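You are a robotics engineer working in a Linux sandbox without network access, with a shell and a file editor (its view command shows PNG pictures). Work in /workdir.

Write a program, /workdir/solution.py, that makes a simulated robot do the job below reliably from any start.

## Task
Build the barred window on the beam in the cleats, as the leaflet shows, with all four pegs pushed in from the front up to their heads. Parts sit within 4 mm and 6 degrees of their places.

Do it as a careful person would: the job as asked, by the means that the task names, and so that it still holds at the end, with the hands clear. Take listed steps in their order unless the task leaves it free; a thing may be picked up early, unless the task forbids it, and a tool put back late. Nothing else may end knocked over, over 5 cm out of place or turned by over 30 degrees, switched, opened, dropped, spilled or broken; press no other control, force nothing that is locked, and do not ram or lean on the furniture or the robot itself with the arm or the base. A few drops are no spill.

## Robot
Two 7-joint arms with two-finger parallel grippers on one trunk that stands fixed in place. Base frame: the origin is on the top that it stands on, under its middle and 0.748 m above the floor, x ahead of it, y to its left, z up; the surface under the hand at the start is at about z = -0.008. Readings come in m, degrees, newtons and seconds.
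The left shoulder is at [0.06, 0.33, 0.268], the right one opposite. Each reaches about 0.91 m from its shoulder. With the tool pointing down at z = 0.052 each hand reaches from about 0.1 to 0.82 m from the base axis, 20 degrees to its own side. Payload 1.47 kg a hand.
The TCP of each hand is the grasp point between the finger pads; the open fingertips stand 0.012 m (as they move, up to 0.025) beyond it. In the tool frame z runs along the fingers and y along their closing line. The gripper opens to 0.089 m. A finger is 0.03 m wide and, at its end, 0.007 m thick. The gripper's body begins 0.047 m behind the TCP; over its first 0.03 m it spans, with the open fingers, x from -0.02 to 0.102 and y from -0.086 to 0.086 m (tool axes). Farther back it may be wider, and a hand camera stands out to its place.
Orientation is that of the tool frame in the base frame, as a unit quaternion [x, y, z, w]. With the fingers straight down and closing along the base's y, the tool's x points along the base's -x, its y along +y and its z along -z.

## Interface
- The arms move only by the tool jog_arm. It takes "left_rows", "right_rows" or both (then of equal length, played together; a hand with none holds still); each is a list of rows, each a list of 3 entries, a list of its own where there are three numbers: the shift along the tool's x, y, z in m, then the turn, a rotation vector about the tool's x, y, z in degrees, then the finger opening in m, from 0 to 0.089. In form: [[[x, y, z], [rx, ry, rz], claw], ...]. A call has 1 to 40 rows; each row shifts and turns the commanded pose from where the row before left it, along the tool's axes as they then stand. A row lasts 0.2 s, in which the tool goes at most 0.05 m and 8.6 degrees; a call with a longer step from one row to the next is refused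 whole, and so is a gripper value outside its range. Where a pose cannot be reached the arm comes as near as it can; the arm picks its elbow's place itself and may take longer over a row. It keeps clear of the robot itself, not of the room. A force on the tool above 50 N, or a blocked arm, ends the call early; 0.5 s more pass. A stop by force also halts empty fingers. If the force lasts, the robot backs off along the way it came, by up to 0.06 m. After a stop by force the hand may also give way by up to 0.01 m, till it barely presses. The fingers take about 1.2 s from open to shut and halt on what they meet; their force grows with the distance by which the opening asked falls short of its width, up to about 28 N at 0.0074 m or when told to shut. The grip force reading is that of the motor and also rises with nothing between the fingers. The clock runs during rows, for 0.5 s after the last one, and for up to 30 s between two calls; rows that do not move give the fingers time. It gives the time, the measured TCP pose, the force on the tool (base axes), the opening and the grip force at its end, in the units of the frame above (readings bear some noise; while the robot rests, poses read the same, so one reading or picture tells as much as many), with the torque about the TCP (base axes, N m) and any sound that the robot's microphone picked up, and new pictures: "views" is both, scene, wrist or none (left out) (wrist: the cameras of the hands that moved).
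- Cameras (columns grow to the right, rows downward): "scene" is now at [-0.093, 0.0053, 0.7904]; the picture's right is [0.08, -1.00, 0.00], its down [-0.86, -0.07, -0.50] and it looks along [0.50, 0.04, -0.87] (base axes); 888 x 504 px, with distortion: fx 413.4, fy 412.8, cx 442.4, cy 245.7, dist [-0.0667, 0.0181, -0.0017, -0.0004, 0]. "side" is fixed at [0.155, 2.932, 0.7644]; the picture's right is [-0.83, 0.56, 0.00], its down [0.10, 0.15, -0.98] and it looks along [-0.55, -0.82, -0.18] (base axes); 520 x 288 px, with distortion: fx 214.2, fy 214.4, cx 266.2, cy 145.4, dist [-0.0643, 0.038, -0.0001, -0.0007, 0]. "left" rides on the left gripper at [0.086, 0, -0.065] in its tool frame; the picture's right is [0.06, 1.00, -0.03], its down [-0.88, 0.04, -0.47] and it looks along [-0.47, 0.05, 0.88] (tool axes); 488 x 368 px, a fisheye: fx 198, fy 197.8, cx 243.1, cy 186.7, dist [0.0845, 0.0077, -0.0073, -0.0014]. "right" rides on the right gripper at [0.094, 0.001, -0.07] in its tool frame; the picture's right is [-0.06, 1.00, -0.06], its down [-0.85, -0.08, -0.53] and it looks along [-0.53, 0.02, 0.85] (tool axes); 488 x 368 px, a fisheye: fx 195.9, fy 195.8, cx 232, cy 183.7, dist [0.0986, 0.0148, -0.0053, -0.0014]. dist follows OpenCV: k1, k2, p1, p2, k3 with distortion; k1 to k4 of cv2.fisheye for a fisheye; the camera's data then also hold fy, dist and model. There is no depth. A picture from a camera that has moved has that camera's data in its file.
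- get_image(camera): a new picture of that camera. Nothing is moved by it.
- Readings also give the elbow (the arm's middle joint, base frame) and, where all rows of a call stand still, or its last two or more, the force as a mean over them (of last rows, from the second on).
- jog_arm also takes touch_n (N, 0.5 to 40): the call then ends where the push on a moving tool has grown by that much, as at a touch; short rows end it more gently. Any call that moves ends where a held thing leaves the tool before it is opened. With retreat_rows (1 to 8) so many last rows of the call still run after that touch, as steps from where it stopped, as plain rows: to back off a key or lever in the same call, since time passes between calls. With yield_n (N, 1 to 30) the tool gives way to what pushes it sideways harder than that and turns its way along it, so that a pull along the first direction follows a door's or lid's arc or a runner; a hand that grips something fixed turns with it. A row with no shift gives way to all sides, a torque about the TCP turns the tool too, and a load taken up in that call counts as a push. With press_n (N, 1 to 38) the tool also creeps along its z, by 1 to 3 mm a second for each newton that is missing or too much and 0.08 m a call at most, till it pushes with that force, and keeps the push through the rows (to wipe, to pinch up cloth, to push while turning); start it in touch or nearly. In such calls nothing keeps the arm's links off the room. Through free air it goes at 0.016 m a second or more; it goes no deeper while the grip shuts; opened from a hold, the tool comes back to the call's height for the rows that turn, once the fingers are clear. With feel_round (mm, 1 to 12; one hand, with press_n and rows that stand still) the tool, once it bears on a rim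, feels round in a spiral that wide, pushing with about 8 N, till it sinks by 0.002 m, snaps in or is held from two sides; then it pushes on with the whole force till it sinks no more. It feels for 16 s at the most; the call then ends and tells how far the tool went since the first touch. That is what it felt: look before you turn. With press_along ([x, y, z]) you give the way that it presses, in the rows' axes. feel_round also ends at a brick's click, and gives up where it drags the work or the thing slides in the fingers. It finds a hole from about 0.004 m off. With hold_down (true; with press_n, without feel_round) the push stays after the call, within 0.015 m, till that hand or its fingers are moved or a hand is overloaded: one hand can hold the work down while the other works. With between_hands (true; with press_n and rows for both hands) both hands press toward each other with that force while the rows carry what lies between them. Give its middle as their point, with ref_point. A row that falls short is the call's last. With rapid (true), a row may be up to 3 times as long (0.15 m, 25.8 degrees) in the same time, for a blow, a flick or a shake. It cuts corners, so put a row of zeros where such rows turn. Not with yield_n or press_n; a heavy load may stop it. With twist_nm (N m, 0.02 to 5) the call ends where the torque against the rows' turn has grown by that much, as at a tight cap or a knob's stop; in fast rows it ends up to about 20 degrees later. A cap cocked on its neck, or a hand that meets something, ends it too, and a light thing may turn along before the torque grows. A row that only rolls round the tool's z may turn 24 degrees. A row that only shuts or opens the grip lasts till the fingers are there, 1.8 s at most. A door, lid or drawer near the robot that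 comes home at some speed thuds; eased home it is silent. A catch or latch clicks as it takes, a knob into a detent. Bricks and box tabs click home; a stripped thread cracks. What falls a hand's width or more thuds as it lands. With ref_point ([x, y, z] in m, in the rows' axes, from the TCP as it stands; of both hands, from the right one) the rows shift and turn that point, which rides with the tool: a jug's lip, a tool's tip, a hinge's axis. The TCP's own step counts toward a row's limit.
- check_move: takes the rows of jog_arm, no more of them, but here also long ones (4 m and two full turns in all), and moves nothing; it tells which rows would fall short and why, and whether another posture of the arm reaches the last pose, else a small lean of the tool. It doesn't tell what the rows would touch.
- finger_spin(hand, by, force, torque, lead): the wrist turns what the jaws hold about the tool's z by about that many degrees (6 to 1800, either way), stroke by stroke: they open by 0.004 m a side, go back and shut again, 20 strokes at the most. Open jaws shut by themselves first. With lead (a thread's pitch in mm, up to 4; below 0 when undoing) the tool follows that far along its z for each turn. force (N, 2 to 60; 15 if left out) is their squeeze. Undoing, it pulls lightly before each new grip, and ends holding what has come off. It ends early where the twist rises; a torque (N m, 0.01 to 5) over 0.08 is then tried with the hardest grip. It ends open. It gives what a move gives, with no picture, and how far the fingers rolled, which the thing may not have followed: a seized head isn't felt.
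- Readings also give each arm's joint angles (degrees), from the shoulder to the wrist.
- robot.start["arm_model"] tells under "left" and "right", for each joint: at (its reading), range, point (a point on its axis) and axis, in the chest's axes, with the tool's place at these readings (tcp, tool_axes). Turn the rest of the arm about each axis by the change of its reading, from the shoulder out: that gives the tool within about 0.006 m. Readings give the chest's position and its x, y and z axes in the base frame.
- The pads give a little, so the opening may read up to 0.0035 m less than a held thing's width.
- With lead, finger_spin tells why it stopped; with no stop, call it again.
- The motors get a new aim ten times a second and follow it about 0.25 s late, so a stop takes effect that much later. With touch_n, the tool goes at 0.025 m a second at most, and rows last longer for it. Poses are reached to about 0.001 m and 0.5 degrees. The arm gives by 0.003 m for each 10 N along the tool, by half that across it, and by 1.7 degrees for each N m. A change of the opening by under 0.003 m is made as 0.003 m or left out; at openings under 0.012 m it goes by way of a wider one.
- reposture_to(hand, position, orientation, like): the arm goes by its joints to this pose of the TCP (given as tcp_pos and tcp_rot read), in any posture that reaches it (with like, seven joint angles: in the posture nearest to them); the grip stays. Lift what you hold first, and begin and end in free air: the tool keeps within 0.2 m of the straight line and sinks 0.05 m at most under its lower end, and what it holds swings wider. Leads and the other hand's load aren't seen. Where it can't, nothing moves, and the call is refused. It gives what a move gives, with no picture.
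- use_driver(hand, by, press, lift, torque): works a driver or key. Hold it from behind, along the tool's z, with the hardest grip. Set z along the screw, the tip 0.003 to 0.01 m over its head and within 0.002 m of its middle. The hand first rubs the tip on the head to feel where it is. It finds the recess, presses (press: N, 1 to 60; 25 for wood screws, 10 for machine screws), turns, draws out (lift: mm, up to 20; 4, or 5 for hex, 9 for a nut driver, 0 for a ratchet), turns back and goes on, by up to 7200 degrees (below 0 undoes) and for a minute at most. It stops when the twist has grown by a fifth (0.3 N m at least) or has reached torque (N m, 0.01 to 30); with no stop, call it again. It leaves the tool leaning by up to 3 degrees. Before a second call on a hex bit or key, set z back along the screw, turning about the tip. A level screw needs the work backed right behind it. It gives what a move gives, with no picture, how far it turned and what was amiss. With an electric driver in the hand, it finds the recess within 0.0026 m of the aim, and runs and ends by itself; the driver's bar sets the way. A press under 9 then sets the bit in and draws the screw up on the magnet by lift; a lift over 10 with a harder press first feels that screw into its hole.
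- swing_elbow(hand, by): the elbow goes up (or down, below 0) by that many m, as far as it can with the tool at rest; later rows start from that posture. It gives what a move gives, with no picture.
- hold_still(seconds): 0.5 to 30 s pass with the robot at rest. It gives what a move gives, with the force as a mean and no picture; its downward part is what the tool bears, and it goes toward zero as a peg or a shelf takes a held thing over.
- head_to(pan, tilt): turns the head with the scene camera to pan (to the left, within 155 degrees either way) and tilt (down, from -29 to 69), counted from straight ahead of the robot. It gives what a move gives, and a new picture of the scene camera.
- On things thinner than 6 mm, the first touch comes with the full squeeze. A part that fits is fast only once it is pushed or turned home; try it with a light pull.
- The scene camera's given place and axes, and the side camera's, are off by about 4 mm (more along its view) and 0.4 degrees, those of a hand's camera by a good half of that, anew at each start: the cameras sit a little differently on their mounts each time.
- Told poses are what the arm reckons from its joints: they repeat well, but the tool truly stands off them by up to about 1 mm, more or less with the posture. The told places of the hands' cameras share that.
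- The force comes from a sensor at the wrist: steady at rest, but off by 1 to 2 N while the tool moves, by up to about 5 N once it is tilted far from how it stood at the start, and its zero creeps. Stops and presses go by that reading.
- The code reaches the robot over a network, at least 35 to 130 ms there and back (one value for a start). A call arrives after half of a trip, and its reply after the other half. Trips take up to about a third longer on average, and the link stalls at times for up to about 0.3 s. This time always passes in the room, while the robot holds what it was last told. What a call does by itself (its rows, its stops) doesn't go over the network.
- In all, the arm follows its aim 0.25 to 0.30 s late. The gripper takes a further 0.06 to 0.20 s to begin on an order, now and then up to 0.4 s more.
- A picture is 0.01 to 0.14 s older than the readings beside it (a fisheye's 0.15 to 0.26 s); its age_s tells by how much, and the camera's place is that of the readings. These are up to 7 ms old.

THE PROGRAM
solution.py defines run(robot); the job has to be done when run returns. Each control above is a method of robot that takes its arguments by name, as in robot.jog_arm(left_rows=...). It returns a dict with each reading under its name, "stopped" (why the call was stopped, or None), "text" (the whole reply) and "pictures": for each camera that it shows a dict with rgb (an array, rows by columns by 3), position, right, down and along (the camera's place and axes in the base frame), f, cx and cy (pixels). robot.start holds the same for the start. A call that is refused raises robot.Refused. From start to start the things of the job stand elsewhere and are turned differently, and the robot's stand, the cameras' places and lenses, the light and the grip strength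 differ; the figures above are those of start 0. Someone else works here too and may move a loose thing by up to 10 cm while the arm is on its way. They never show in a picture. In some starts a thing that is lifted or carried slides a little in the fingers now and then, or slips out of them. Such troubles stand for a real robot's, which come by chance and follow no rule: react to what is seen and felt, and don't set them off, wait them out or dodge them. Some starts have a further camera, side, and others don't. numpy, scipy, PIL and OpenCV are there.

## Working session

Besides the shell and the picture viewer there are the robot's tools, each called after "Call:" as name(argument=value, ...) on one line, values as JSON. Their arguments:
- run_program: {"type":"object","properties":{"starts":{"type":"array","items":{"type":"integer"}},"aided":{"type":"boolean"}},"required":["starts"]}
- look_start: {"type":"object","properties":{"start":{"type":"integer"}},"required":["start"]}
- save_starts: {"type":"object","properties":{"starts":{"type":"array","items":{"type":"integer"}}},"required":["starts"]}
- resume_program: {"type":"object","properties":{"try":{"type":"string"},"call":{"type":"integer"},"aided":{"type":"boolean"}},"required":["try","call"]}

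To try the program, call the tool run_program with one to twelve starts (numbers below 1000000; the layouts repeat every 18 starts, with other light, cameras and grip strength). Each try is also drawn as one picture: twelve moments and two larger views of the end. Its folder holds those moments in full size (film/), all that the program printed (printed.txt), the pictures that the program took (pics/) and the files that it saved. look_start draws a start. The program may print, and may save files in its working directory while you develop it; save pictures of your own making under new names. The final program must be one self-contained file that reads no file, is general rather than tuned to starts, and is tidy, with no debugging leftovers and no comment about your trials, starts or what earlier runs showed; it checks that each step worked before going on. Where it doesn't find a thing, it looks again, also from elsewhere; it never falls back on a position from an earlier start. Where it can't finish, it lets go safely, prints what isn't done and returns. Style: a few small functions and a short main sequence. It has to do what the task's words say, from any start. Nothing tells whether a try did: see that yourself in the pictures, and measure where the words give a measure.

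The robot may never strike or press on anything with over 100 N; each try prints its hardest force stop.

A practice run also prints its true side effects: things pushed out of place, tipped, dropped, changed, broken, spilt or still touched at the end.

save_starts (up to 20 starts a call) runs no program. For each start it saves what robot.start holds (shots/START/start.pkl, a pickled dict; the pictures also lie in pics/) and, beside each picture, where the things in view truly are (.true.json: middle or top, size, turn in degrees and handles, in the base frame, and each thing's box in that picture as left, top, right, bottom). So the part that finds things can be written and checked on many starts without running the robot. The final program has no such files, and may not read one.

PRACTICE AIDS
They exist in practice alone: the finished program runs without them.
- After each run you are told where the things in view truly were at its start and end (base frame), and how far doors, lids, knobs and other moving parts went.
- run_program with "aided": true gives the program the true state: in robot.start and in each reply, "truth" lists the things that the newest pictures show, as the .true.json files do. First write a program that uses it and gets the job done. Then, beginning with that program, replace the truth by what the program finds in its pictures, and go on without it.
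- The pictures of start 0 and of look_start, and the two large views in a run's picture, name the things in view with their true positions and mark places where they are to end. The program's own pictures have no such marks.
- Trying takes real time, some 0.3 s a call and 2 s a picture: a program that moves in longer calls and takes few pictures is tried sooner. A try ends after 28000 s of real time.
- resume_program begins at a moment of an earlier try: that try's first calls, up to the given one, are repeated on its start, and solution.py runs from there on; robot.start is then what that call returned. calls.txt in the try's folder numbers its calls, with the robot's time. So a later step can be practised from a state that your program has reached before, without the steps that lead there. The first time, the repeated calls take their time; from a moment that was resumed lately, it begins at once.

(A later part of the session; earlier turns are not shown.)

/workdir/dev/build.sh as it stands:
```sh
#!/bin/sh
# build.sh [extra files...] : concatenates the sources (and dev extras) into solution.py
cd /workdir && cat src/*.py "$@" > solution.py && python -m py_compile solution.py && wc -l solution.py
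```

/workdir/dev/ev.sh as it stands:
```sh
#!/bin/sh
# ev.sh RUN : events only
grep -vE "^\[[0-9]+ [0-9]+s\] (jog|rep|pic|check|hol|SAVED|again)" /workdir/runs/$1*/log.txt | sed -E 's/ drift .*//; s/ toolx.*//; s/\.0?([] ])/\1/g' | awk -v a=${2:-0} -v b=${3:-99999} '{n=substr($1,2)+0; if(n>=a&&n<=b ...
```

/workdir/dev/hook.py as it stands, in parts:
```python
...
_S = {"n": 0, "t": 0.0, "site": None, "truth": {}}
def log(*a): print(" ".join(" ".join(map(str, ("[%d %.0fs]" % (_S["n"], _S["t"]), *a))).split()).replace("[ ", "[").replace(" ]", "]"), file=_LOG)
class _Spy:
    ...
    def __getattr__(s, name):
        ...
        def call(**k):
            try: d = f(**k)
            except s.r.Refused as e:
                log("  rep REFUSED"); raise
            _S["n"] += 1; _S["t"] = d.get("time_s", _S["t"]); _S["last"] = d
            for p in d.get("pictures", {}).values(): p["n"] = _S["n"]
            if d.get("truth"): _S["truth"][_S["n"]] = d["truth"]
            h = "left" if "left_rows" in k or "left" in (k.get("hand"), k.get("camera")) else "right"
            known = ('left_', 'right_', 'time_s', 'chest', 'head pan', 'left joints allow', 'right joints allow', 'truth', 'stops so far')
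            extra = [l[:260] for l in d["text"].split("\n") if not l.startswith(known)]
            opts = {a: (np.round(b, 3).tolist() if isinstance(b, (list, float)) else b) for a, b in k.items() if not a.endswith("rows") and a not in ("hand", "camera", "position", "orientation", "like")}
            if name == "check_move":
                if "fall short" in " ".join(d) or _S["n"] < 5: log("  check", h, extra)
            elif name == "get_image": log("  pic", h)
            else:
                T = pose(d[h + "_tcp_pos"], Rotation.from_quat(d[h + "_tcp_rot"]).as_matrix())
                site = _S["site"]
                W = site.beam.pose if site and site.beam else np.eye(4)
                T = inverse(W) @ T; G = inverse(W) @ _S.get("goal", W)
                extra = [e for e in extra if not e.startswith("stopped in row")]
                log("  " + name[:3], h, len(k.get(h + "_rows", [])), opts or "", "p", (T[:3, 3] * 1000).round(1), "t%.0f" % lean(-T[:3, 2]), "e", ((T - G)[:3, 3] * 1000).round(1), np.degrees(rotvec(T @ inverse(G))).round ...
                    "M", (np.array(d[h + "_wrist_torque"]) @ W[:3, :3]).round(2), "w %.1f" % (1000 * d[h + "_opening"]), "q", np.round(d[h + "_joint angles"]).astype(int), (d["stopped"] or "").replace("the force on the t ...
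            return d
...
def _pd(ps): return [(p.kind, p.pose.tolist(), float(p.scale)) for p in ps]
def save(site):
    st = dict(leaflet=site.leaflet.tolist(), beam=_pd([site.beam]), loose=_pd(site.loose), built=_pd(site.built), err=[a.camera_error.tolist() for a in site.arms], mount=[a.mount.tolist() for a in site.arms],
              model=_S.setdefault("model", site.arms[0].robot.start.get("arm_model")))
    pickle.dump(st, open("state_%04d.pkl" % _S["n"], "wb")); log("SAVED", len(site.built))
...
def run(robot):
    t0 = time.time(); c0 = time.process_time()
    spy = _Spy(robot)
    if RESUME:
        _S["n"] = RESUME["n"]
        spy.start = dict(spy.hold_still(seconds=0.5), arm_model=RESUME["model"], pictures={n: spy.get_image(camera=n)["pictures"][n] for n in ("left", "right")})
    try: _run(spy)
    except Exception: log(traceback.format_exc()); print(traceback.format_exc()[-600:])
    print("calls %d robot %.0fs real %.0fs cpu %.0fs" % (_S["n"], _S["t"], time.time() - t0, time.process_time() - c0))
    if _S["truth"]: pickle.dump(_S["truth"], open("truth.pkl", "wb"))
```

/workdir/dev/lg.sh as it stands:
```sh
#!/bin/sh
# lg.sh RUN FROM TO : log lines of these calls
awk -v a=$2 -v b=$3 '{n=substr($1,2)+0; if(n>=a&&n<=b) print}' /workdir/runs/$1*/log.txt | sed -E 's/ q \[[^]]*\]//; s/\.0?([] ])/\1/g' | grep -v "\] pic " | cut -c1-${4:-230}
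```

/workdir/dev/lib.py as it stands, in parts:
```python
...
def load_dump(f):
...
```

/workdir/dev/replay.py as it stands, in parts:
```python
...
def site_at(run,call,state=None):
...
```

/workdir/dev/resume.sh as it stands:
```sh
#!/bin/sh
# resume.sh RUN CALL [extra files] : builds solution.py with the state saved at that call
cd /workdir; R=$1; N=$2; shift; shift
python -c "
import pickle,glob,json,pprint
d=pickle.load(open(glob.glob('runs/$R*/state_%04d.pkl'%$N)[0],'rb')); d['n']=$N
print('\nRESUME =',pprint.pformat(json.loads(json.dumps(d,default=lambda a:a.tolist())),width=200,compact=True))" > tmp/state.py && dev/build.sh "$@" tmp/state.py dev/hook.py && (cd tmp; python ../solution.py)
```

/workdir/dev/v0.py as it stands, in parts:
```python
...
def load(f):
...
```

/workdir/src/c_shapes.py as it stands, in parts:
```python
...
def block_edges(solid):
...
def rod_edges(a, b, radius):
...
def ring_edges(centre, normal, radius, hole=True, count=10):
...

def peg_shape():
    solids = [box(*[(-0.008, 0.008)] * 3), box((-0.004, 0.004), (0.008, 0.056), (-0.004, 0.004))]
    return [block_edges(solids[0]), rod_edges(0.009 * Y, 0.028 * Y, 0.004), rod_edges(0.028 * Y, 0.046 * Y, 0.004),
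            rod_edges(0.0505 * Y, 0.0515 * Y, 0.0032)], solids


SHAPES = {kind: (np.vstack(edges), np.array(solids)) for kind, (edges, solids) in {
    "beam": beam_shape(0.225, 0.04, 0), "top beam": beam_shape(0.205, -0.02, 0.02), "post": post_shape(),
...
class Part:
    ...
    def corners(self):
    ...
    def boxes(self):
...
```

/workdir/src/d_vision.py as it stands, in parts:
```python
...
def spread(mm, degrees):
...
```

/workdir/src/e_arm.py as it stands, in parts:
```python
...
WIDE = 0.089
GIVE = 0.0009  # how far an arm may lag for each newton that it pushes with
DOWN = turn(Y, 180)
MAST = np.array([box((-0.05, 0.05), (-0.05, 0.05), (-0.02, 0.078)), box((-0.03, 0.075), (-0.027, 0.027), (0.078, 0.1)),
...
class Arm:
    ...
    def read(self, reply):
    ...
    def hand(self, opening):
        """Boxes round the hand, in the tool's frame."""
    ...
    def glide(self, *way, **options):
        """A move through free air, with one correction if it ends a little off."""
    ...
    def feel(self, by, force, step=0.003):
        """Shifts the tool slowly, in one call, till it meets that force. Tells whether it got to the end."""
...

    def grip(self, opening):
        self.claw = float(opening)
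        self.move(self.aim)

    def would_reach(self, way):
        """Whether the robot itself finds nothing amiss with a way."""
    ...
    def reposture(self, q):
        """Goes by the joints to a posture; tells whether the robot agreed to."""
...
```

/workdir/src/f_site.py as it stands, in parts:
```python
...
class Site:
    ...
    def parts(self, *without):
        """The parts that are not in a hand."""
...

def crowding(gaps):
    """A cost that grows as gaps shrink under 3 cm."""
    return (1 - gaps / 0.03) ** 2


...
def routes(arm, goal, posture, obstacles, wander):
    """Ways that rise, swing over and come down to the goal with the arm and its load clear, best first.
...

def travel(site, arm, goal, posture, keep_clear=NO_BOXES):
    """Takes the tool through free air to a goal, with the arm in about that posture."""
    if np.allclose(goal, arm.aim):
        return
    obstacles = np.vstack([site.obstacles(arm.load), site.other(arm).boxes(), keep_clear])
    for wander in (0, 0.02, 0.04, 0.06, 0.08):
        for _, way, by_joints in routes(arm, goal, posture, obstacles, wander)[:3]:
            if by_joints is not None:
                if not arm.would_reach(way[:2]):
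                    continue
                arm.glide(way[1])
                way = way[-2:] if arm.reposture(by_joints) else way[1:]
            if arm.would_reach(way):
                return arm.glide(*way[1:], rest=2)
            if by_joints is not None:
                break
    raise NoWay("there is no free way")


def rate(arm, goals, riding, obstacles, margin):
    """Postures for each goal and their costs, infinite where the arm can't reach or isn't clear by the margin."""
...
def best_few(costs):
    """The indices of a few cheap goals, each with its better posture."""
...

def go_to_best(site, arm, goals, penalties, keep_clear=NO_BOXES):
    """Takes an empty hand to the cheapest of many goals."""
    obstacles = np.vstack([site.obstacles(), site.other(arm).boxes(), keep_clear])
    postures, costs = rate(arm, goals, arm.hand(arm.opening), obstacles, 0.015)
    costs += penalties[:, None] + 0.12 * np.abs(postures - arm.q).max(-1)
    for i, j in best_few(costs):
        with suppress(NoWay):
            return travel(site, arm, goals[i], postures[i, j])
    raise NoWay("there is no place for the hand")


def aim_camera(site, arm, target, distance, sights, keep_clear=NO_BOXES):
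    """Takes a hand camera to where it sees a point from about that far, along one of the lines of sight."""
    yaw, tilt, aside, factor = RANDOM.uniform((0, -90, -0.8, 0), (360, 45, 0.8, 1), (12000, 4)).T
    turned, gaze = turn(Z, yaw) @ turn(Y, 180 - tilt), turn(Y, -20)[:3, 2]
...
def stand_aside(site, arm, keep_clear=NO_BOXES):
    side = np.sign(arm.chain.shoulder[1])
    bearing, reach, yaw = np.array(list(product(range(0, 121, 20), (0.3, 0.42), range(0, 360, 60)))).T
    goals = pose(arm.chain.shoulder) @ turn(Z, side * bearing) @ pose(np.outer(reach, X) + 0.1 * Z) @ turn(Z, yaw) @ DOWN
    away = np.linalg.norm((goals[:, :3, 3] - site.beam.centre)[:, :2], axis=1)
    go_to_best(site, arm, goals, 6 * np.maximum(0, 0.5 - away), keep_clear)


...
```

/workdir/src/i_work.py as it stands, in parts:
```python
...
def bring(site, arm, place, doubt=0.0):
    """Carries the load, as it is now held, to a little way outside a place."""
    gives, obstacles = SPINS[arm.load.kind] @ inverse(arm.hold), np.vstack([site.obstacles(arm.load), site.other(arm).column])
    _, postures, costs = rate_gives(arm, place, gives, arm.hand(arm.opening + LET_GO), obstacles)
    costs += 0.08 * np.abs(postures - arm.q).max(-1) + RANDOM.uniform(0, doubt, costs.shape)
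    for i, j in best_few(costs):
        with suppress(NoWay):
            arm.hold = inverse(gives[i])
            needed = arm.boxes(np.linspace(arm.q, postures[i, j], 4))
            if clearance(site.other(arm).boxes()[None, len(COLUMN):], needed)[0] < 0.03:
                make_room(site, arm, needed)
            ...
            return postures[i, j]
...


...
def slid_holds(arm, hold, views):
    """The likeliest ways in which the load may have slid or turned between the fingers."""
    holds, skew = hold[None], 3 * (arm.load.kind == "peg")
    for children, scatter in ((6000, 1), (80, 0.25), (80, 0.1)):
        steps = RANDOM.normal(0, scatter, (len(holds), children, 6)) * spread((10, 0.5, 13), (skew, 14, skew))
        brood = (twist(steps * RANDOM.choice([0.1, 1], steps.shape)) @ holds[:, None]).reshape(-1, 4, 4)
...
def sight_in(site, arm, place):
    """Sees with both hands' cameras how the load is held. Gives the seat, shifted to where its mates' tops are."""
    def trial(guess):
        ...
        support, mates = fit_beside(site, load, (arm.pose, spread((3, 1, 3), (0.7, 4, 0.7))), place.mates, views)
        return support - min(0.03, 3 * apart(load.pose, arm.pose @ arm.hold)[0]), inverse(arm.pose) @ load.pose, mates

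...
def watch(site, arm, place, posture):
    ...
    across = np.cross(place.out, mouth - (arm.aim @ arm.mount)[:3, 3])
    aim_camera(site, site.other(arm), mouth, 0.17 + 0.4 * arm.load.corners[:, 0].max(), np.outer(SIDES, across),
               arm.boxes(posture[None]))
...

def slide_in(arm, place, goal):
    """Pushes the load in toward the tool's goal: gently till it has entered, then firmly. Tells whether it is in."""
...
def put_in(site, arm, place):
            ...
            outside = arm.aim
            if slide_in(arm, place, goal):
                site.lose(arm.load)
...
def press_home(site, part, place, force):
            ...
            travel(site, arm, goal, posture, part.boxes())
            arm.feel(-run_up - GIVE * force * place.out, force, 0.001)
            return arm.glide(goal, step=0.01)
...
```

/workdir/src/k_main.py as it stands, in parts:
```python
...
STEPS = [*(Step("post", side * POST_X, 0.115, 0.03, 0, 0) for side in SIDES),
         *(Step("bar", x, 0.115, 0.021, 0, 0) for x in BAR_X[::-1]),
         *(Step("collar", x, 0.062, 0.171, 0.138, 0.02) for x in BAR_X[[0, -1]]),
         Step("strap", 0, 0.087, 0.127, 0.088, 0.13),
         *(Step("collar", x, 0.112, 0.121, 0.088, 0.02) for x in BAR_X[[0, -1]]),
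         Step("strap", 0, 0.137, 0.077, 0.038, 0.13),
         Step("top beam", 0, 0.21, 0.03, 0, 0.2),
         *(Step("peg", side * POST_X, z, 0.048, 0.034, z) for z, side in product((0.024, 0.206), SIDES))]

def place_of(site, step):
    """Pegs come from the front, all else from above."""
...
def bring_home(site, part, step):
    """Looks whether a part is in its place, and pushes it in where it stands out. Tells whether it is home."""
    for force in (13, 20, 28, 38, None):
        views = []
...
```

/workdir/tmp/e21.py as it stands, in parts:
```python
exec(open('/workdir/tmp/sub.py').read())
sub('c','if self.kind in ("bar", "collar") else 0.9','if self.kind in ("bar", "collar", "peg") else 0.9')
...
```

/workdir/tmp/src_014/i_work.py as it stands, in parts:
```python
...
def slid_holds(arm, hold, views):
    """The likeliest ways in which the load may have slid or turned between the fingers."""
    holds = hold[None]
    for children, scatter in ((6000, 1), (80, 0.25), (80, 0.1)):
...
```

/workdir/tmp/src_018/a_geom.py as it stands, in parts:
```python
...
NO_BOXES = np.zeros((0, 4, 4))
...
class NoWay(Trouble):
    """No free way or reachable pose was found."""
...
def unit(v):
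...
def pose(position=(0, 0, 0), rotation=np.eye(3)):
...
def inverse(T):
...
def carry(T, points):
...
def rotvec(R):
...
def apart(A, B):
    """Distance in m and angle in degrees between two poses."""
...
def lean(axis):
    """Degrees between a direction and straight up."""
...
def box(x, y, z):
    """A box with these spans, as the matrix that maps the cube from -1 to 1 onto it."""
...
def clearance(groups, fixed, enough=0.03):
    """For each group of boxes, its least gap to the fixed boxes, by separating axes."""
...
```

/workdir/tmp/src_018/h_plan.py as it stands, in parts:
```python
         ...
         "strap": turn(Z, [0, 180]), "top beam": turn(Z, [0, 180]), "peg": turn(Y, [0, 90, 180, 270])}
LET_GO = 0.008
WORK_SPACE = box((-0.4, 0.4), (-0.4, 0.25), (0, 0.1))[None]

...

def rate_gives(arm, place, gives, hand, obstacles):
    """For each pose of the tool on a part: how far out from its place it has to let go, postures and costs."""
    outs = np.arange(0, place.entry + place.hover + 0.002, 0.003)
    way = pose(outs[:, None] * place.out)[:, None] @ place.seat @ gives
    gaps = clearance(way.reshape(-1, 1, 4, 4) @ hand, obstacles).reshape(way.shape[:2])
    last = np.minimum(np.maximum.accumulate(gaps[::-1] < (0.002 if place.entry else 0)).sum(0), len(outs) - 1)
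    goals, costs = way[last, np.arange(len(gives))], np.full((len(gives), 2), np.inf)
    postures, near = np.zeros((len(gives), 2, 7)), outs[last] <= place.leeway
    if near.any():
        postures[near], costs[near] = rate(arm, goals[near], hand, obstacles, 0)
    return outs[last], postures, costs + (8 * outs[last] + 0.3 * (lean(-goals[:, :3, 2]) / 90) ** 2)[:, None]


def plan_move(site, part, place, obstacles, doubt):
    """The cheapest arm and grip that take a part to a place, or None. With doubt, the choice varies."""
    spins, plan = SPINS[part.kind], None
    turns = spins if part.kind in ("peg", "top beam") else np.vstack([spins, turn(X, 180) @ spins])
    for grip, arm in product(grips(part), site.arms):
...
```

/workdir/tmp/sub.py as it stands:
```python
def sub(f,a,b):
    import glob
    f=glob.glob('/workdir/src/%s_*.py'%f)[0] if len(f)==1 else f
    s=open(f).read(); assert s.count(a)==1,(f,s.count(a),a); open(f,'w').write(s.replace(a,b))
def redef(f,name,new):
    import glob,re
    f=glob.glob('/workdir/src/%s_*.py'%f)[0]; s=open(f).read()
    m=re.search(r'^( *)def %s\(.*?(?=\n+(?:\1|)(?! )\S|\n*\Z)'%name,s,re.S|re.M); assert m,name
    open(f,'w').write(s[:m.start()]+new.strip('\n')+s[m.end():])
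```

```bash
cd /workdir && cat > tmp/e22.py <<'EOF'
exec(open('/workdir/tmp/sub.py').read())
redef('c','peg_shape','''
def peg_shape():
    solids = [box(*[(-0.008, 0.008)] * 3), box((-0.004, 0.004), (0.008, 0.056), (-0.004, 0.004))]
    shaft = [rod_edges(a * Y, b * Y, radius) for a, b, radius in (
        (0.009, 0.028, 0.004), (0.028, 0.046, 0.004), (0.0485, 0.0495, 0.0035), (0.0525, 0.0535, 0.0024))]
    return [block_edges(solids[0]), *shaft, ring_edges(0.056 * Y, Y, 0.0015, hole=False)], solids
''')
sub('e','''    def grip(self''','''    def push(self, by, force):
        """Shifts the tool with that force at most. Tells whether it got to the end.

        From the first touch it goes step by step, gives way to what pushes it sideways, and wriggles where it sticks.
        """
        way, end, free = unit(by), self.pose[:3, 3] + by, self.force
        self.feel(by, 4, 0.002)
        least, stuck = np.inf, 0
        while stuck < 7:
            felt, to_go = self.force - free, (end - self.pose[:3, 3]) @ way
            if to_go < 0.001:
                return True
            least, stuck = (to_go, 0) if to_go < least - 0.001 else (least, stuck + 1)
            sideways, ahead = felt - felt @ way * way, min(to_go + 0.001, 0.003, 0.0003 * (force + felt @ way))
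            wriggle = Rotation.from_rotvec(2.1 * stuck * way).apply(unit(np.cross(way, X + Z))) * (stuck > 2)
            aside = 0.001 * sideways / max(np.linalg.norm(sideways), 2.5) + 0.002 * wriggle
            if not self.feel(ahead * way + aside, 40, 0.005):
                break
        return False

    def grip(self''')
sub('e','GIVE = 0.0009  # how far an arm may lag for each newton that it pushes with\n','')
sub('i','arm.feel(-run_up - GIVE * force * place.out, force, 0.001)','arm.push(-run_up - 0.007 * place.out, force)')
redef('i','slide_in','''
def slide_in(arm, place, goal, force):
    """Pushes the load in toward the tool's goal. Tells whether it is far enough in to be let go."""
    arm.push(((goal - arm.pose)[:3, 3] @ place.out - 0.001) * place.out, force)
    out = (arm.pose @ arm.hold - place.seat)[:3, 3] @ place.out
    log("out", round(out * 1000, 1), "of", round(place.entry * 1000), "goal", round((goal @ arm.hold - place.seat)[:3, 3] @ place.out * 1000), force)
    return out < place.leeway + SLACK
''')
sub('i','if slide_in(arm, place, goal):','if slide_in(arm, place, goal, 13 + 2 * attempt):')
sub('k','(13, 20, 28, 38, None)','(14, 19, 24, None)')
sub('i','holds, skew = hold[None], 3 * (arm.load.kind == "peg")','holds = hold[None]')
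sub('i','spread((10, 0.5, 13), (skew, 14, skew))','spread((10, 0, 13), (0, 14, 0))')
sub('i','''        return support - min(0.03, 3 * apart(load.pose, arm.pose @ arm.hold)[0]), inverse(arm.pose) @ load.pose, mates''',
'''        slid = np.abs(carry(load.pose - arm.pose @ arm.hold, load.corners)).max()
        return support - min(0.04, 5 * slid), inverse(arm.pose) @ load.pose, mates''')
sub('i','0.17 + 0.4 * arm.load.corners[:, 0].max()','0.11 + 0.7 * arm.load.corners.max()')
# release planning with hysteresis
sub('h','LET_GO = 0.008\n','LET_GO, SLACK = 0.008, 0.004\n')
redef('h','rate_gives','''
def rate_gives(arm, place, gives, hand, obstacles):
    """For each pose of the tool on a part: how far out from its place it has to let go, postures and costs.

    Once the part is in the hand, less room will do.
    """
    outs, slack = np.arange(0, place.entry + place.hover + 0.002, 0.003), SLACK * bool(arm.load)
    way = pose(outs[:, None] * place.out)[:, None] @ place.seat @ gives
    gaps = clearance(way.reshape(-1, 1, 4, 4) @ hand, obstacles).reshape(way.shape[:2]) + slack / 4
    last = np.minimum(np.maximum.accumulate(gaps[::-1] < (0.002 if place.entry else 0)).sum(0), len(outs) - 1)
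    goals, costs = way[last, np.arange(len(gives))], np.full((len(gives), 2), np.inf)
    postures, near = np.zeros((len(gives), 2, 7)), outs[last] <= place.leeway + slack
    if near.any():
        postures[near], costs[near] = rate(arm, goals[near], hand, obstacles, -slack / 4)
    costs += (outs[last] / (place.leeway + SLACK) + 0.3 * (lean(-goals[:, :3, 2]) / 90) ** 2)[:, None]
    return outs[last], postures, costs
''')
sub('k','z, 0.048, 0.034, z)','z, 0.048, 0.03, z)')
# room between the arms
sub('f','''def crowding(gaps):
    """A cost that grows as gaps shrink under 3 cm."""
    return (1 - gaps / 0.03) ** 2''','''def crowding(gaps, ample=0.03):
    """A cost that grows as gaps shrink."""
    return (1 - gaps / ample) ** 2''')
redef('f','go_to_best','''
def go_to_best(site, arm, goals, penalties, keep_clear=NO_BOXES):
    """Takes a hand to the cheapest of many goals, with its elbow well away from the other arm."""
    other = np.vstack([site.other(arm).boxes(), keep_clear])
    postures, costs = rate(arm, goals, arm.hand(arm.opening), np.vstack([site.obstacles(), other]), 0.015)
    fine = np.isfinite(costs)
    if fine.any():
        costs[fine] += 3 * crowding(clearance(arm.chain.boxes(postures[fine])[:, :2], other, 0.2), 0.2)
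    costs += penalties[:, None] + 0.12 * np.abs(postures - arm.q).max(-1)
    for i, j in best_few(costs):
        with suppress(NoWay):
            return travel(site, arm, goals[i], postures[i, j])
    raise NoWay("there is no place for the hand")
''')
sub('f','(0.3, 0.42), range','(0.3, 0.42, 0.54), range')
redef('f','travel','''
def travel(site, arm, goal, posture, keep_clear=NO_BOXES):
    """Takes the tool through free air to a goal, with the arm in about that posture."""
    if np.allclose(goal, arm.aim):
        return
    obstacles, refusals = np.vstack([site.obstacles(arm.load), site.other(arm).boxes(), keep_clear]), 0
    for wander in (0, 0.02, 0.04, 0.06, 0.08):
        for _, way, by_joints in routes(arm, goal, posture, obstacles, wander)[:3] if refusals < 4 else ():
            refusals += 1
            if by_joints is not None:
                if not arm.would_reach(way[:2]):
                    continue
                arm.glide(way[1])
                way = way[-2:] if arm.reposture(by_joints) else way[1:]
            if arm.would_reach(way):
                return arm.glide(*way[1:], rest=2)
            if by_joints is not None:
                break
    raise NoWay("there is no free way")
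''')
sub('i','needed)[0] < 0.03:','needed, 0.12)[0] < 0.12:')
EOF
python tmp/e22.py; cat > tmp/r3.py <<'EOF'
exec(open('/workdir/dev/replay.py').read())
def resight(run,n,step,state=None,hold=None):
    site=site_at(run,n,state); views,parts,allp,tools=load_dump(glob.glob('runs/%s*/v_%04d.pkl'%(run,n))[0])
    site.beam,site.loose,site.built=allp[0],[],allp[1:]
    for a in site.arms: a.pose=tools[a.name][0]
    arm=[a for a in site.arms if tools[a.name][1] is not None][0]; arm.hold=tools[arm.name][1] if hold is None else hold; arm.load=parts[0]; h0=arm.hold
    site.view=lambda a:[v for v in views if v.arm.name==a.name][0]
    place=place_of(site,STEPS[step]); seat=sight_in(site,arm,place); return h0,arm.hold,(inverse(place.seat)@seat)[:3,3]
def note(site, views, parts, arm, load, trials, supports, drift): print('%.2f'%trials,end=' ')
if __name__=='__main__':
  for ns,step in (((648,),15),((710,),15),((810,813,816),15),((825,828,831),15),((891,894,897),16),((997,),17)):
    h=None
    for n in ns:
        h,h1,d=resight('019',n,step,'runs/019_start31/state_0936.pkl',h); D=inverse(h)@h1
        print(n,(D[:3,3]*1000).round(1),np.degrees(rotvec(D)).round(1),(d*1000).round(1))
EOF
OMP_NUM_THREADS=1 python tmp/r3.py
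```

```text
0.67 648 [-0.6 -1.   0.2] [2.3 0.1 0. ] [0. 0. 0.]
0.75 710 [ 0.4 -1.5  0.1] [ 1.3 -0.6  0.3] [0. 0. 0.]
0.68 810 [ 0.4  0.8 -0.3] [-3.9 -0.2  0.5] [0. 0. 0.]
0.57 813 [ 0.6  2.5 -0.9] [-4.4 -0.2  0.7] [0. 0. 0.]
0.66 816 [0.1 0.9 0.5] [-6.4 -0.1 -0.9] [0. 0. 0.]
0.64 825 [0.2 0.1 0. ] [-1.4  0.4  0.4] [0. 0. 0.]
0.70 828 [-0.5 -0.1 -0. ] [ 0.8 -0.1 -0.4] [0. 0. 0.]
0.68 831 [ 0.4 -0.1  0.1] [0.1 0.6 1. ] [0. 0. 0.]
0.65 891 [-0.1  1.4  0. ] [-1.2  0.5  0.5] [0. 0. 0.]
0.77 894 [-1.4  1.3 -0.9] [-0.7 -0.2 -0.8] [0. 0. 0.]
0.73 897 [-1.3  2.  -1. ] [-0.5 -0.7 -1. ] [0. 0. 0.]
0.75 997 [-1.6  0.7  0.3] [-0.9 -0.8 -1.4] [-0.1 -0.1  0.4]
```

```bash
cd /workdir && python - <<'EOF'
exec(open('/workdir/tmp/sub.py').read())
sub('dev/hook.py','''            for p in d.get("pictures"''','''            if _S["t"] - _S.setdefault("tp", _S["t"]) > globals().get("LIMIT", 700): raise RuntimeError("no progress")
            for p in d.get("pictures"''')
sub('dev/hook.py','''def save(site):
''','''def save(site):
    _S["tp"] = _S["t"]
''')
sub('dev/hook.py','print(traceback.format_exc()[-600:])','print(traceback.format_exc()[-200:])')
sub('dev/hook.py','print("calls %d robot','print("built", len(_S["site"].built), "calls %d robot')
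EOF
echo "LIMIT = 330" > tmp/lim.py; dev/resume.sh 014_start31 604 tmp/lim.py
```

```text
1770 solution.py
```

Call:
resume_program(try="014_start31", call=604)

```text
start 31: the program ran to its end; ended at 1620 s after 519 calls; force stops 0; side effects: none; picture: runs/020_start31/film.png
truly, at the start (base frame, m): teak window post middle [0.378, -0.187, 0.1], turned 20.0 degrees; teak window post middle [0.42, -0.308, 0.1], turned -53.0 degrees; grey window bar middle [0.316, 0.427, 0.095], turned -161.0 degrees; grey window bar middle [0.377, 0.421, 0.095], turned -30.0 degrees; grey window bar middle [0.438, 0.414, 0.095], turned 152.0 degrees; grey window bar middle [0.309, 0.362, 0.095], turned -140.0 degrees; grey window bar middle [0.37, 0.355, 0.095], turned 148.0 degrees; grey window bar middle [0.431, 0.349, 0.095], turned 51.0 degrees; black bar collar middle [0.112, -0.12, 0.013], turned -4.0 degrees; black bar collar middle [0.214, -0.106, 0.021], turned -131.0 degrees; black tie strap middle [0.508, 0.184, 0.016], turned 86.0 degrees; black bar collar middle [0.229, -0.331, 0.021], turned -146.0 degrees; black bar collar middle [0.287, -0.275, 0.021], turned 80.0 degrees; black tie strap middle [0.481, -0.1, 0.016], turned -98.0 degrees; teak top beam middle [0.417, 0.061, 0.019], turned 87.0 degrees; bamboo peg middle [0.278, 0.156, 0.008], turned -93.0 degrees
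truly, at the end (base frame, m): teak window post middle [0.357, 0.213, 0.109], turned 84.0 degrees; teak window post middle [0.324, -0.097, 0.109], turned -96.0 degrees; grey window bar middle [0.347, 0.119, 0.108], turned 156.0 degrees; grey window bar middle [0.343, 0.079, 0.108], turned -117.0 degrees; grey window bar middle [0.334, -0.002, 0.108], turned -141.0 degrees; grey window bar middle [0.33, -0.043, 0.108], turned 98.0 degrees; grey window bar middle [0.338, 0.038, 0.108], turned 38.0 degrees; black bar collar middle [0.331, -0.043, 0.059], turned 60.0 degrees; black tie strap middle [0.341, 0.058, 0.083], turned 84.0 degrees; black bar collar middle [0.331, -0.043, 0.106], turned -125.0 degrees; black tie strap middle [0.341, 0.058, 0.13], turned -96.0 degrees; teak top beam middle [0.341, 0.058, 0.199], turned 84.0 degrees; bamboo peg middle [0.314, -0.096, 0.195], turned -96.0 degrees
built 19 calls 1121 robot 1620s real 1289s cpu 52s
```

```bash
cd /workdir && dev/ev.sh 020 | head -60; cat > dev/push.sh <<'EOF'
#!/bin/sh
# push.sh RUN FROM TO : positions and forces of the touch moves
/workdir/dev/lg.sh $1 $2 $3 400 | grep touch_n | sed -E "s/^\[([0-9]+) .*'touch_n': ([0-9]+)\} p (\[[^]]*\]).* F (\[[^]]*\]).* w [0-9.]+ ?(s?).*/\1 \3 F\4\5/" | paste -sd'|' | fold -w 400
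EOF
chmod +x dev/push.sh; grep -c "fall short" runs/020*/log.txt
```

```text
[607 978s] PLAN peg right cost 2.5 from [-0.09 -0.094 0.007] to [-0.156 -0.031 0.023] tilts 19 20
[619 997s] take peg 0.49 [2.2 0.3 -0.2] 0.1
[630 1018s] sight peg 0.62 [] dhold [2.7 -0.7 -0.6] [-0.4 -2.2 -0.7]
[633 1020s] sight peg 0.61 [] dhold [-0.1 0.4 0.4] [0.5 -0.1 0.1]
[644 1032s] out 20 of 45 goal 21 13
[650 1041s] BOARD 0.59 [-0.7 0.8] 0.1
[650 1041s] SEEN peg 0.65 [-0.2 -20 1] [-0 -0.7 -1.4]
[650 1041s] PUSH right 1.3 [[-0.02 -0.94 -0.34] [-0.07 0.34 -0.94]]
[683 1081s] BOARD 0.56 [-1.3 0.6] 0.05
[683 1081s] SEEN peg 0.74 [-0.2 0.5 -0.6] [1 -1.2 0.2]
[683 1081s] PLAN peg left cost 2.6 from [0.04 -0.08 0.008] to [0.156 -0.031 0.023] tilts 21 20
[692 1096s] take peg 0.33 [0.3 -0.1 -0.3] 1.0
[705 1113s] sight peg 0.69 [] dhold [-1.5 1.1 -0.3] [-0.1 2.4 -0.2]
[739 1142s] out 8.8 of 45 goal 9 13
[750 1159s] BOARD 0.72 [-0.2 0.6] 0.07
[750 1159s] SEEN peg 0.7 [0.3 -10.5 -0.2] [1.6 1.2 -1]
[750 1159s] PUSH left 1.1 [[-1 -0 0.07] [-0.05 0.71 -0.71]]
[799 1215s] BOARD 0.61 [-0.4 1.8] 0.25
[799 1215s] SEEN peg 0.82 [0.6 0.7 0.4] [-0.2 1.9 0.3]
[799 1215s] PLAN peg right cost 1.9 from [0.081 -0.096 0.008] to [-0.156 -0.031 0.195] tilts 2 0
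[809 1233s] take peg 0.42 [0.3 0.3 -0.1] 1.9
[819 1249s] sight peg 0.7 [] dhold [-0.8 0.9 -0] [0.4 1.2 0.4]
[838 1267s] out 5.3 of 45 goal 6 13
[849 1284s] BOARD 0.59 [1 -4.4] 0.0
[849 1284s] SEEN peg 0.74 [2.1 -12.8 -1.6] [0.5 0.4 0.3]
[849 1284s] PUSH left 0.4 [[0.56 -0 0.83] [-0.42 0.87 0.28]]
[876 1325s] BOARD 0.71 [-1.8 2.9] 0.12
[876 1325s] SEEN peg 0.67 [0.6 -4.7 0.2] [1.2 0.9 -0.4]
[876 1325s] PUSH left 0.5 [[0.56 -0 0.83] [-0.42 0.87 0.28]]
[900 1365s] BOARD 0.71 [0.2 0.2] 0.0
[900 1365s] SEEN peg 0.74 [0.8 -2.1 0.2] [0.8 1 0.2]
[900 1365s] PLAN peg right cost 2.1 from [-0.049 -0.092 0.007] to [0.156 -0.031 0.195] tilts 2 0
[909 1377s] take peg 0.51 [0.8 -1.4 -0.2] 2.5
[922 1394s] sight peg 0.75 [] dhold [-0 1.4 -0.5] [0.6 0.5 0.6]
[967 1433s] out 4.9 of 45 goal 5 13
[978 1446s] BOARD 0.67 [1.6 1.5] 0.23
[978 1446s] SEEN peg 0.67 [1.1 -20.9 -0.6] [0.9 -0.2 -0.1]
[978 1446s] PUSH right 0.5 [[-0.62 -0.5 0.6] [-0.36 0.87 0.35]]
[1021 1503s] BOARD 0.74 [1.1 1.3] 0.15
[1021 1503s] SEEN peg 0.66 [1.5 -3.5 0] [0.2 -0.6 0.4]
[1021 1503s] PUSH right 0.4 [[0.2 -0.71 -0.68] [0.2 0.71 -0.68]]
[1047 1534s] BOARD 0.73 [1.2 2.3] 0.19
[1047 1534s] SEEN peg 0.71 [-0.3 -4.9 0.1] [1.9 -0.4 -0.2]
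[1047 1534s] PUSH right 0.4 [[-0.9 -0 -0.44] [0.31 0.71 -0.64]]
[1076 1565s] BOARD 0.73 [0.4 0.1] 0.04
[1076 1565s] SEEN peg 0.75 [-0.5 -3 -0.6] [0.9 0 -0.4]
[1076 1565s] TROUBLE a peg won't go home
[1083 1576s] BOARD 0.72 [0.7 -0.5] 0.05
[1083 1576s] SEEN peg 0.65 [-0.2 -3 -0.2] [1.4 -0.4 -0.9]
[1083 1576s] PUSH right 0.4 [[0.19 -0.71 -0.68] [0.19 0.71 -0.68]]
[1111 1609s] BOARD 0.72 [0.2 -0.3] 0.02
[1111 1609s] SEEN peg 0.78 [0.1 -1.7 -0.7] [1.8 -0.7 -0.6]
1
```

View /workdir/runs/020_start31/film.png

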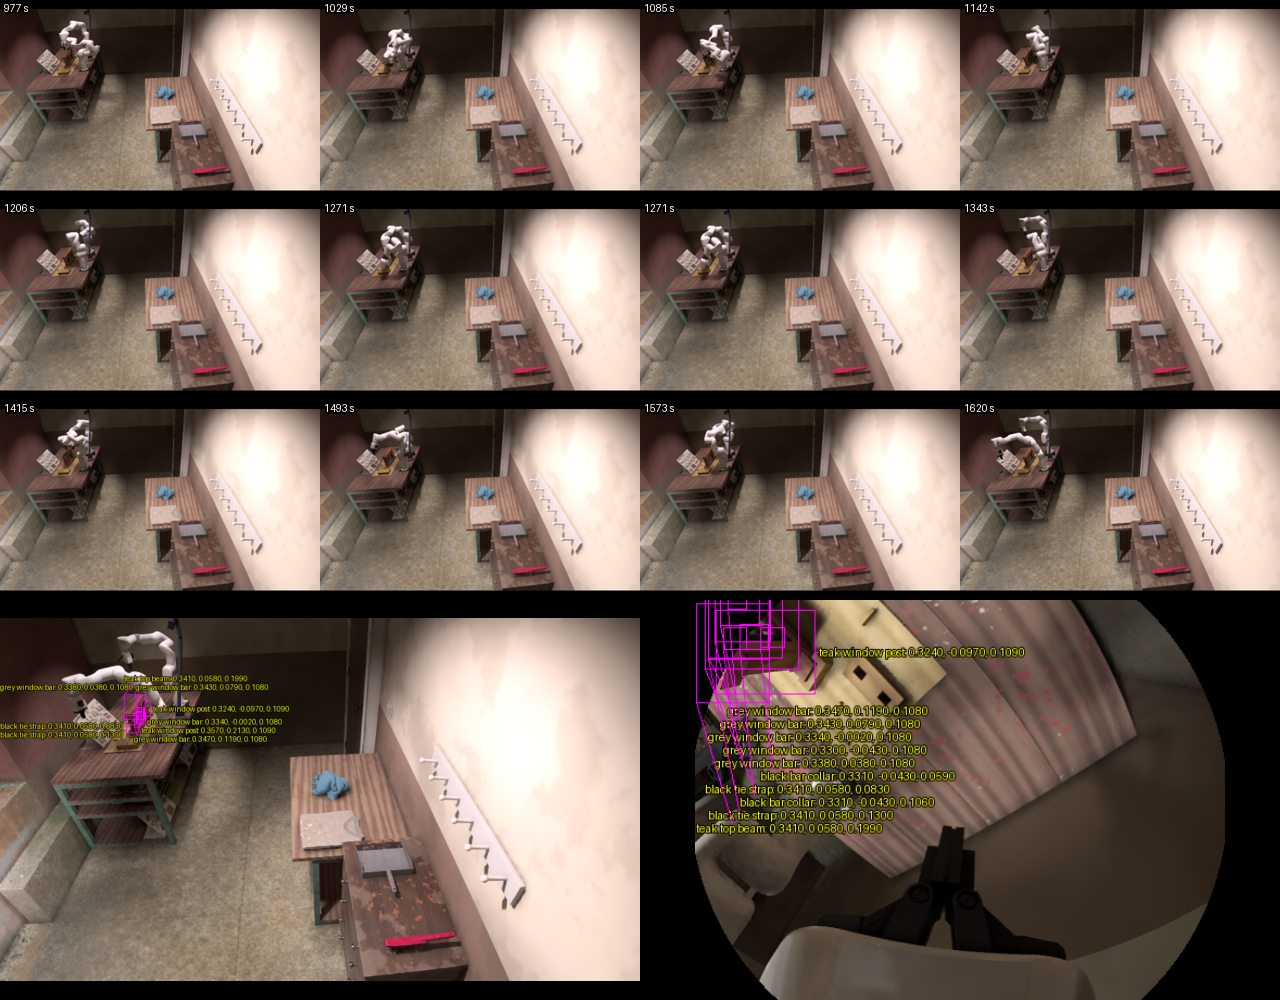

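```bash
cd /workdir && f(){ dev/lg.sh 020 $1 $2 400 | grep touch_n | sed -E "s/.* p \[[^ ]+ ([^ ]+) [^]]*\].* F \[[^ ]+ ([^ ]+) [^]]*\].*/\1:\2/" | paste -sd' '; echo; }; f 634 644; f 651 680; f 706 739; f 751 795; f 820 838; f 850 872; f 877 897; f 923 967; f 979 1018; f 1022 1044; f 1048 1073; f 1084 1108; dev/push.sh 020 930 950;  dev/lg.sh 020 967 970 150
```

```text
-79.2:2.4 -79.2:-1.3 -78.2:-4.5 -76:-4.4 -73.4:-4.7 -70.9:-4.5 -68.9:-4.3 -66.5:-4.7 -64:-4.4 -61.4:-4.1

-80.5:0 -80.2:-2.8 -79.4:-4.6 -76.3:-4.4 -73.4:-4.5 -70.7:-4.4 -68:-4.5 -65.5:-4.6 -63.1:-4.5 -61.1:-5.9 -61:-7.6 -60.8:-9 -60.7:-10.5 -60.6:-10.2 -60.6:-12.7 -60.5:-12.3 -60.5:-12.4 -60.5:-13.8

-84.2:2.4 -84.2:-2.9 -83.2:-6 -82.1:-7.1 -81.1:-8.3 -80:-9.2 -79.3:-9.3 -78.6:-9.3 -76.9:-9.5 -76.3:-9.4 -75.6:-9.4 -74.4:-9.5 -73.2:-9.3 -72.2:-9.1 -71.2:-9.1 -70:-9.5 -69.3:-9.5 -67.9:-9.4 -67.1:-9.4 -65.6:-9.4 -65.2:-9.3 -64.4:-9.5 -62.8:-9.4 -62.3:-9.3 -60.9:-9.4 -60.5:-9.4 -59.2:-9.3 -57.3:-9.4 -56.9:-9.1 -54.9:-8.3 -54.6:-9.2 -53.7:-9.2 -52.7:-9.5

-69.5:-0.6 -69.4:-4.8 -69.3:-7.8 -68.1:-9.3 -67.9:-10.3 -67.7:-11.6 -67.1:-12.5 -65.7:-11.8 -65.6:-11.6 -65.7:-11.2 -63.9:-11 -63.4:-10.9 -62.2:-11.6 -62.2:-11.4 -62.1:-12.7 -60.8:-11.9 -60.8:-11.7 -60:-11.7 -58.7:-11.2 -58.6:-13.2 -58.6:-13.1 -58.6:-12.9 -58.7:-13.4 -58.7:-13.7 -58.8:-12 -58.6:-14.7 -58.6:-14.9

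-77.1:-1.5 -76:-3.7 -74.8:-5 -72.7:-5.4 -70.4:-5.3 -68.1:-5.5 -66.1:-5.2 -64.3:-5.3 -61:-5.3 -58.6:-5.1 -56.5:-5.3 -54.1:-5.5 -52.1:-5.7 -50.2:-5.8 -48.6:-5.7 -46.3:-5.6 -43.4:-5.4 -42:-5.8

-68.5:-3.1 -66.2:-3.1 -63.5:-6 -61:-5.1 -58.4:-5.3 -56.1:-5.3 -53.3:-5.3

-61:-2.9 -58.7:-2.9 -56.2:-5.3 -53:-6.1

-72.8:-3.2 -70.2:-3.3 -67.6:-5.1 -66.3:-7.4 -64.9:-9.3 -64:-8.6 -62.9:-9 -61.7:-10.2 -61.1:-11 -60.6:-10.8 -59.9:-11.1 -59.5:-11.1 -59.5:-10.8 -57.7:-11.1 -57.7:-11.2 -57.3:-11 -57.2:-10.8 -55.9:-11 -55.5:-10.9 -55.2:-11.2 -53.6:-11.1 -53.1:-11.2 -53.1:-10.9 -51.6:-11.9 -51.4:-11.1 -51.2:-11.1 -50.9:-11.9 -50.4:-10.5 -49:-11.5 -48.9:-11 -48.6:-11.6 -48.5:-11.4 -47.5:-10.9 -47.3:-11 -46.5:-12.4 -46.2:-10.6 -45.2:-11.1 -45.1:-11.1 -44.3:-11 -44.3:-10.8 -43.4:-10.7 -42.6:-11.5 -42.5:-11.4 -41.5:-10.6

-82.4:0.3 -80.4:-1.8 -77.1:-2.3 -75:-4.2 -73.9:-6.7 -72.8:-8.5 -72:-9 -71.4:-9.2 -70.4:-9.3 -69.2:-9.2 -68.7:-9.6 -68.2:-9.4 -66.4:-9.5 -65.8:-9.3 -64.9:-9.8 -64.4:-9.7 -63.6:-8.7 -62.6:-9.8 -62.1:-9.8 -61.4:-10.9 -61.1:-10.1 -60:-11.2 -60:-11.2 -59.4:-11.2 -59:-10.1 -58.6:-12.5 -58.1:-9.6

-65:-1.9 -62.6:-1.9 -60.2:-4.2 -58.6:-7.4 -56.7:-10.1

-59.1:-1.4 -56.6:-2.1 -54.1:-3.8 -52.6:-9.2 -50.7:-11.1

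-66.9:-0.1 -64.7:-1.9 -61.8:-2.6 -60.1:-4.4 -58.5:-8.7 -57.6:-9.8 -56.8:-9.7

930 [158.4 -62.9 220.2] F[-0.4 -9 1]|931 [158.2 -61.7 220.3] F[0.3 -10.2 1.3]|932 [158.2 -61.1 220.3] F[0.7 -11 1.4]|933 [158.7 -60.6 220.5] F[-1.1 -10.8 -0.6]|934 [158.3 -59.9 220.3] F[0.6 -11.1 0.8]|935 [158.2 -59.5 220.5] F[0.7 -11.1 -0.1]|936 [158.9 -59.5 220.8] F[-1.2 -10.8 -0.8]|937 [158.2 -57.7 220.6] F[0.4 -11.1 0.7]|938 [158.2 -57.7 220.6] F[0.2 -11.2 0.9]|939 [158.1 -57.3 220.8] F[0.6 -1
1 -0.4]|940 [158.6 -57.2 220.6] F[-1.1 -10.8 -1]|941 [159.3 -55.9 220.6] F[-2.7 -11 -0.1]|942 [158.9 -55.5 220.4] F[-0 -10.9 0.5]|943 [159 -55.2 220.4] F[-1 -11.2 0.5]|944 [158.8 -53.6 220.5] F[-0.1 -11.1 -0.6]|945 [158.7 -53.1 220.3] F[0.5 -11.2 0.2]|946 [158.7 -53.1 220.3] F[-0.8 -10.9 0.3]|947 [158.6 -51.6 220.2] F[0.4 -11.9 0.8]|948 [159 -51.4 220.3] F[-1.3 -11.1 -1.1]|949 [158.7 -51.2 220.2] 
F[0.4 -11.1 0.5]|950 [158.1 -50.9 220.2] F[1.1 -11.9 1.3]
[967 1433s] jog right 1 {'touch_n': 40} p [159.3 -41.5 220.4] t0 e [0.1 -3.8 -2.4] [-0.9 -0.3 -0] F [-0.3 -10.6 -0.3] M [-0.24 -0.02 0.01] w 15.2
[967 1433s] out 4.9 of 45 goal 5 13
[968 1436s] jog right 1 p [159 -42.9 219.9] t0 e [-0.3 -5.2 -2.9] [-0.9 -0.3 -0] F [-0 0.2 -0] M [-0.01 -0.01 -0.01] w 23.2
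[969 1438s] jog right 7 p [159.7 -70.6 234.9] t1 e [0.6 5.4 2] [0.1 0.1 -0] F [-0.2 0.1 0.2] M [0.01 -0.04 -0.01] w 23.2
```

```bash
cd /workdir && cat > tmp/e23.py <<'EOF'
exec(open('/workdir/tmp/sub.py').read())
redef('e','push','''
    def push(self, by, force):
        """Shifts the tool as far as that force takes it, then eases off.

        From the first touch it goes step by step, gives way to what pushes it sideways, and wriggles where it sticks.
        """
        way, end, free = unit(by), self.pose[:3, 3] + by, self.force
        self.feel(by, 4, 0.002)
        least, stuck = np.inf, 0
        while stuck < 7 and (to_go := (end - self.pose[:3, 3]) @ way) > 0.001:
            least, stuck = (to_go, 0) if to_go < least - 0.001 else (least, stuck + 1)
            felt = self.force - free
            sideways, ahead = felt - felt @ way * way, min(to_go + 0.001, 0.003, 0.0004 * (force + felt @ way))
            wriggle = Rotation.from_rotvec(2.1 * stuck * way).apply(unit(np.cross(way, X + Z))) * (stuck > 2)
            aside = 0.001 * sideways / max(np.linalg.norm(sideways), 2.5) + 0.002 * wriggle
            if not self.feel(ahead * way + aside, 40, 0.005):
                break
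        self.feel((self.pose - self.aim)[:3, 3], 40, 0.005)
''')
sub('i','-run_up - 0.007 * place.out','-run_up - 0.016 * place.out')
sub('i','13 + 2 * attempt','15 + attempt')
sub('k','(14, 19, 24, None)','(15, 20, 26, None)')
EOF
python tmp/e23.py; dev/build.sh dev/hook.py
```

```text
1661 solution.py
```

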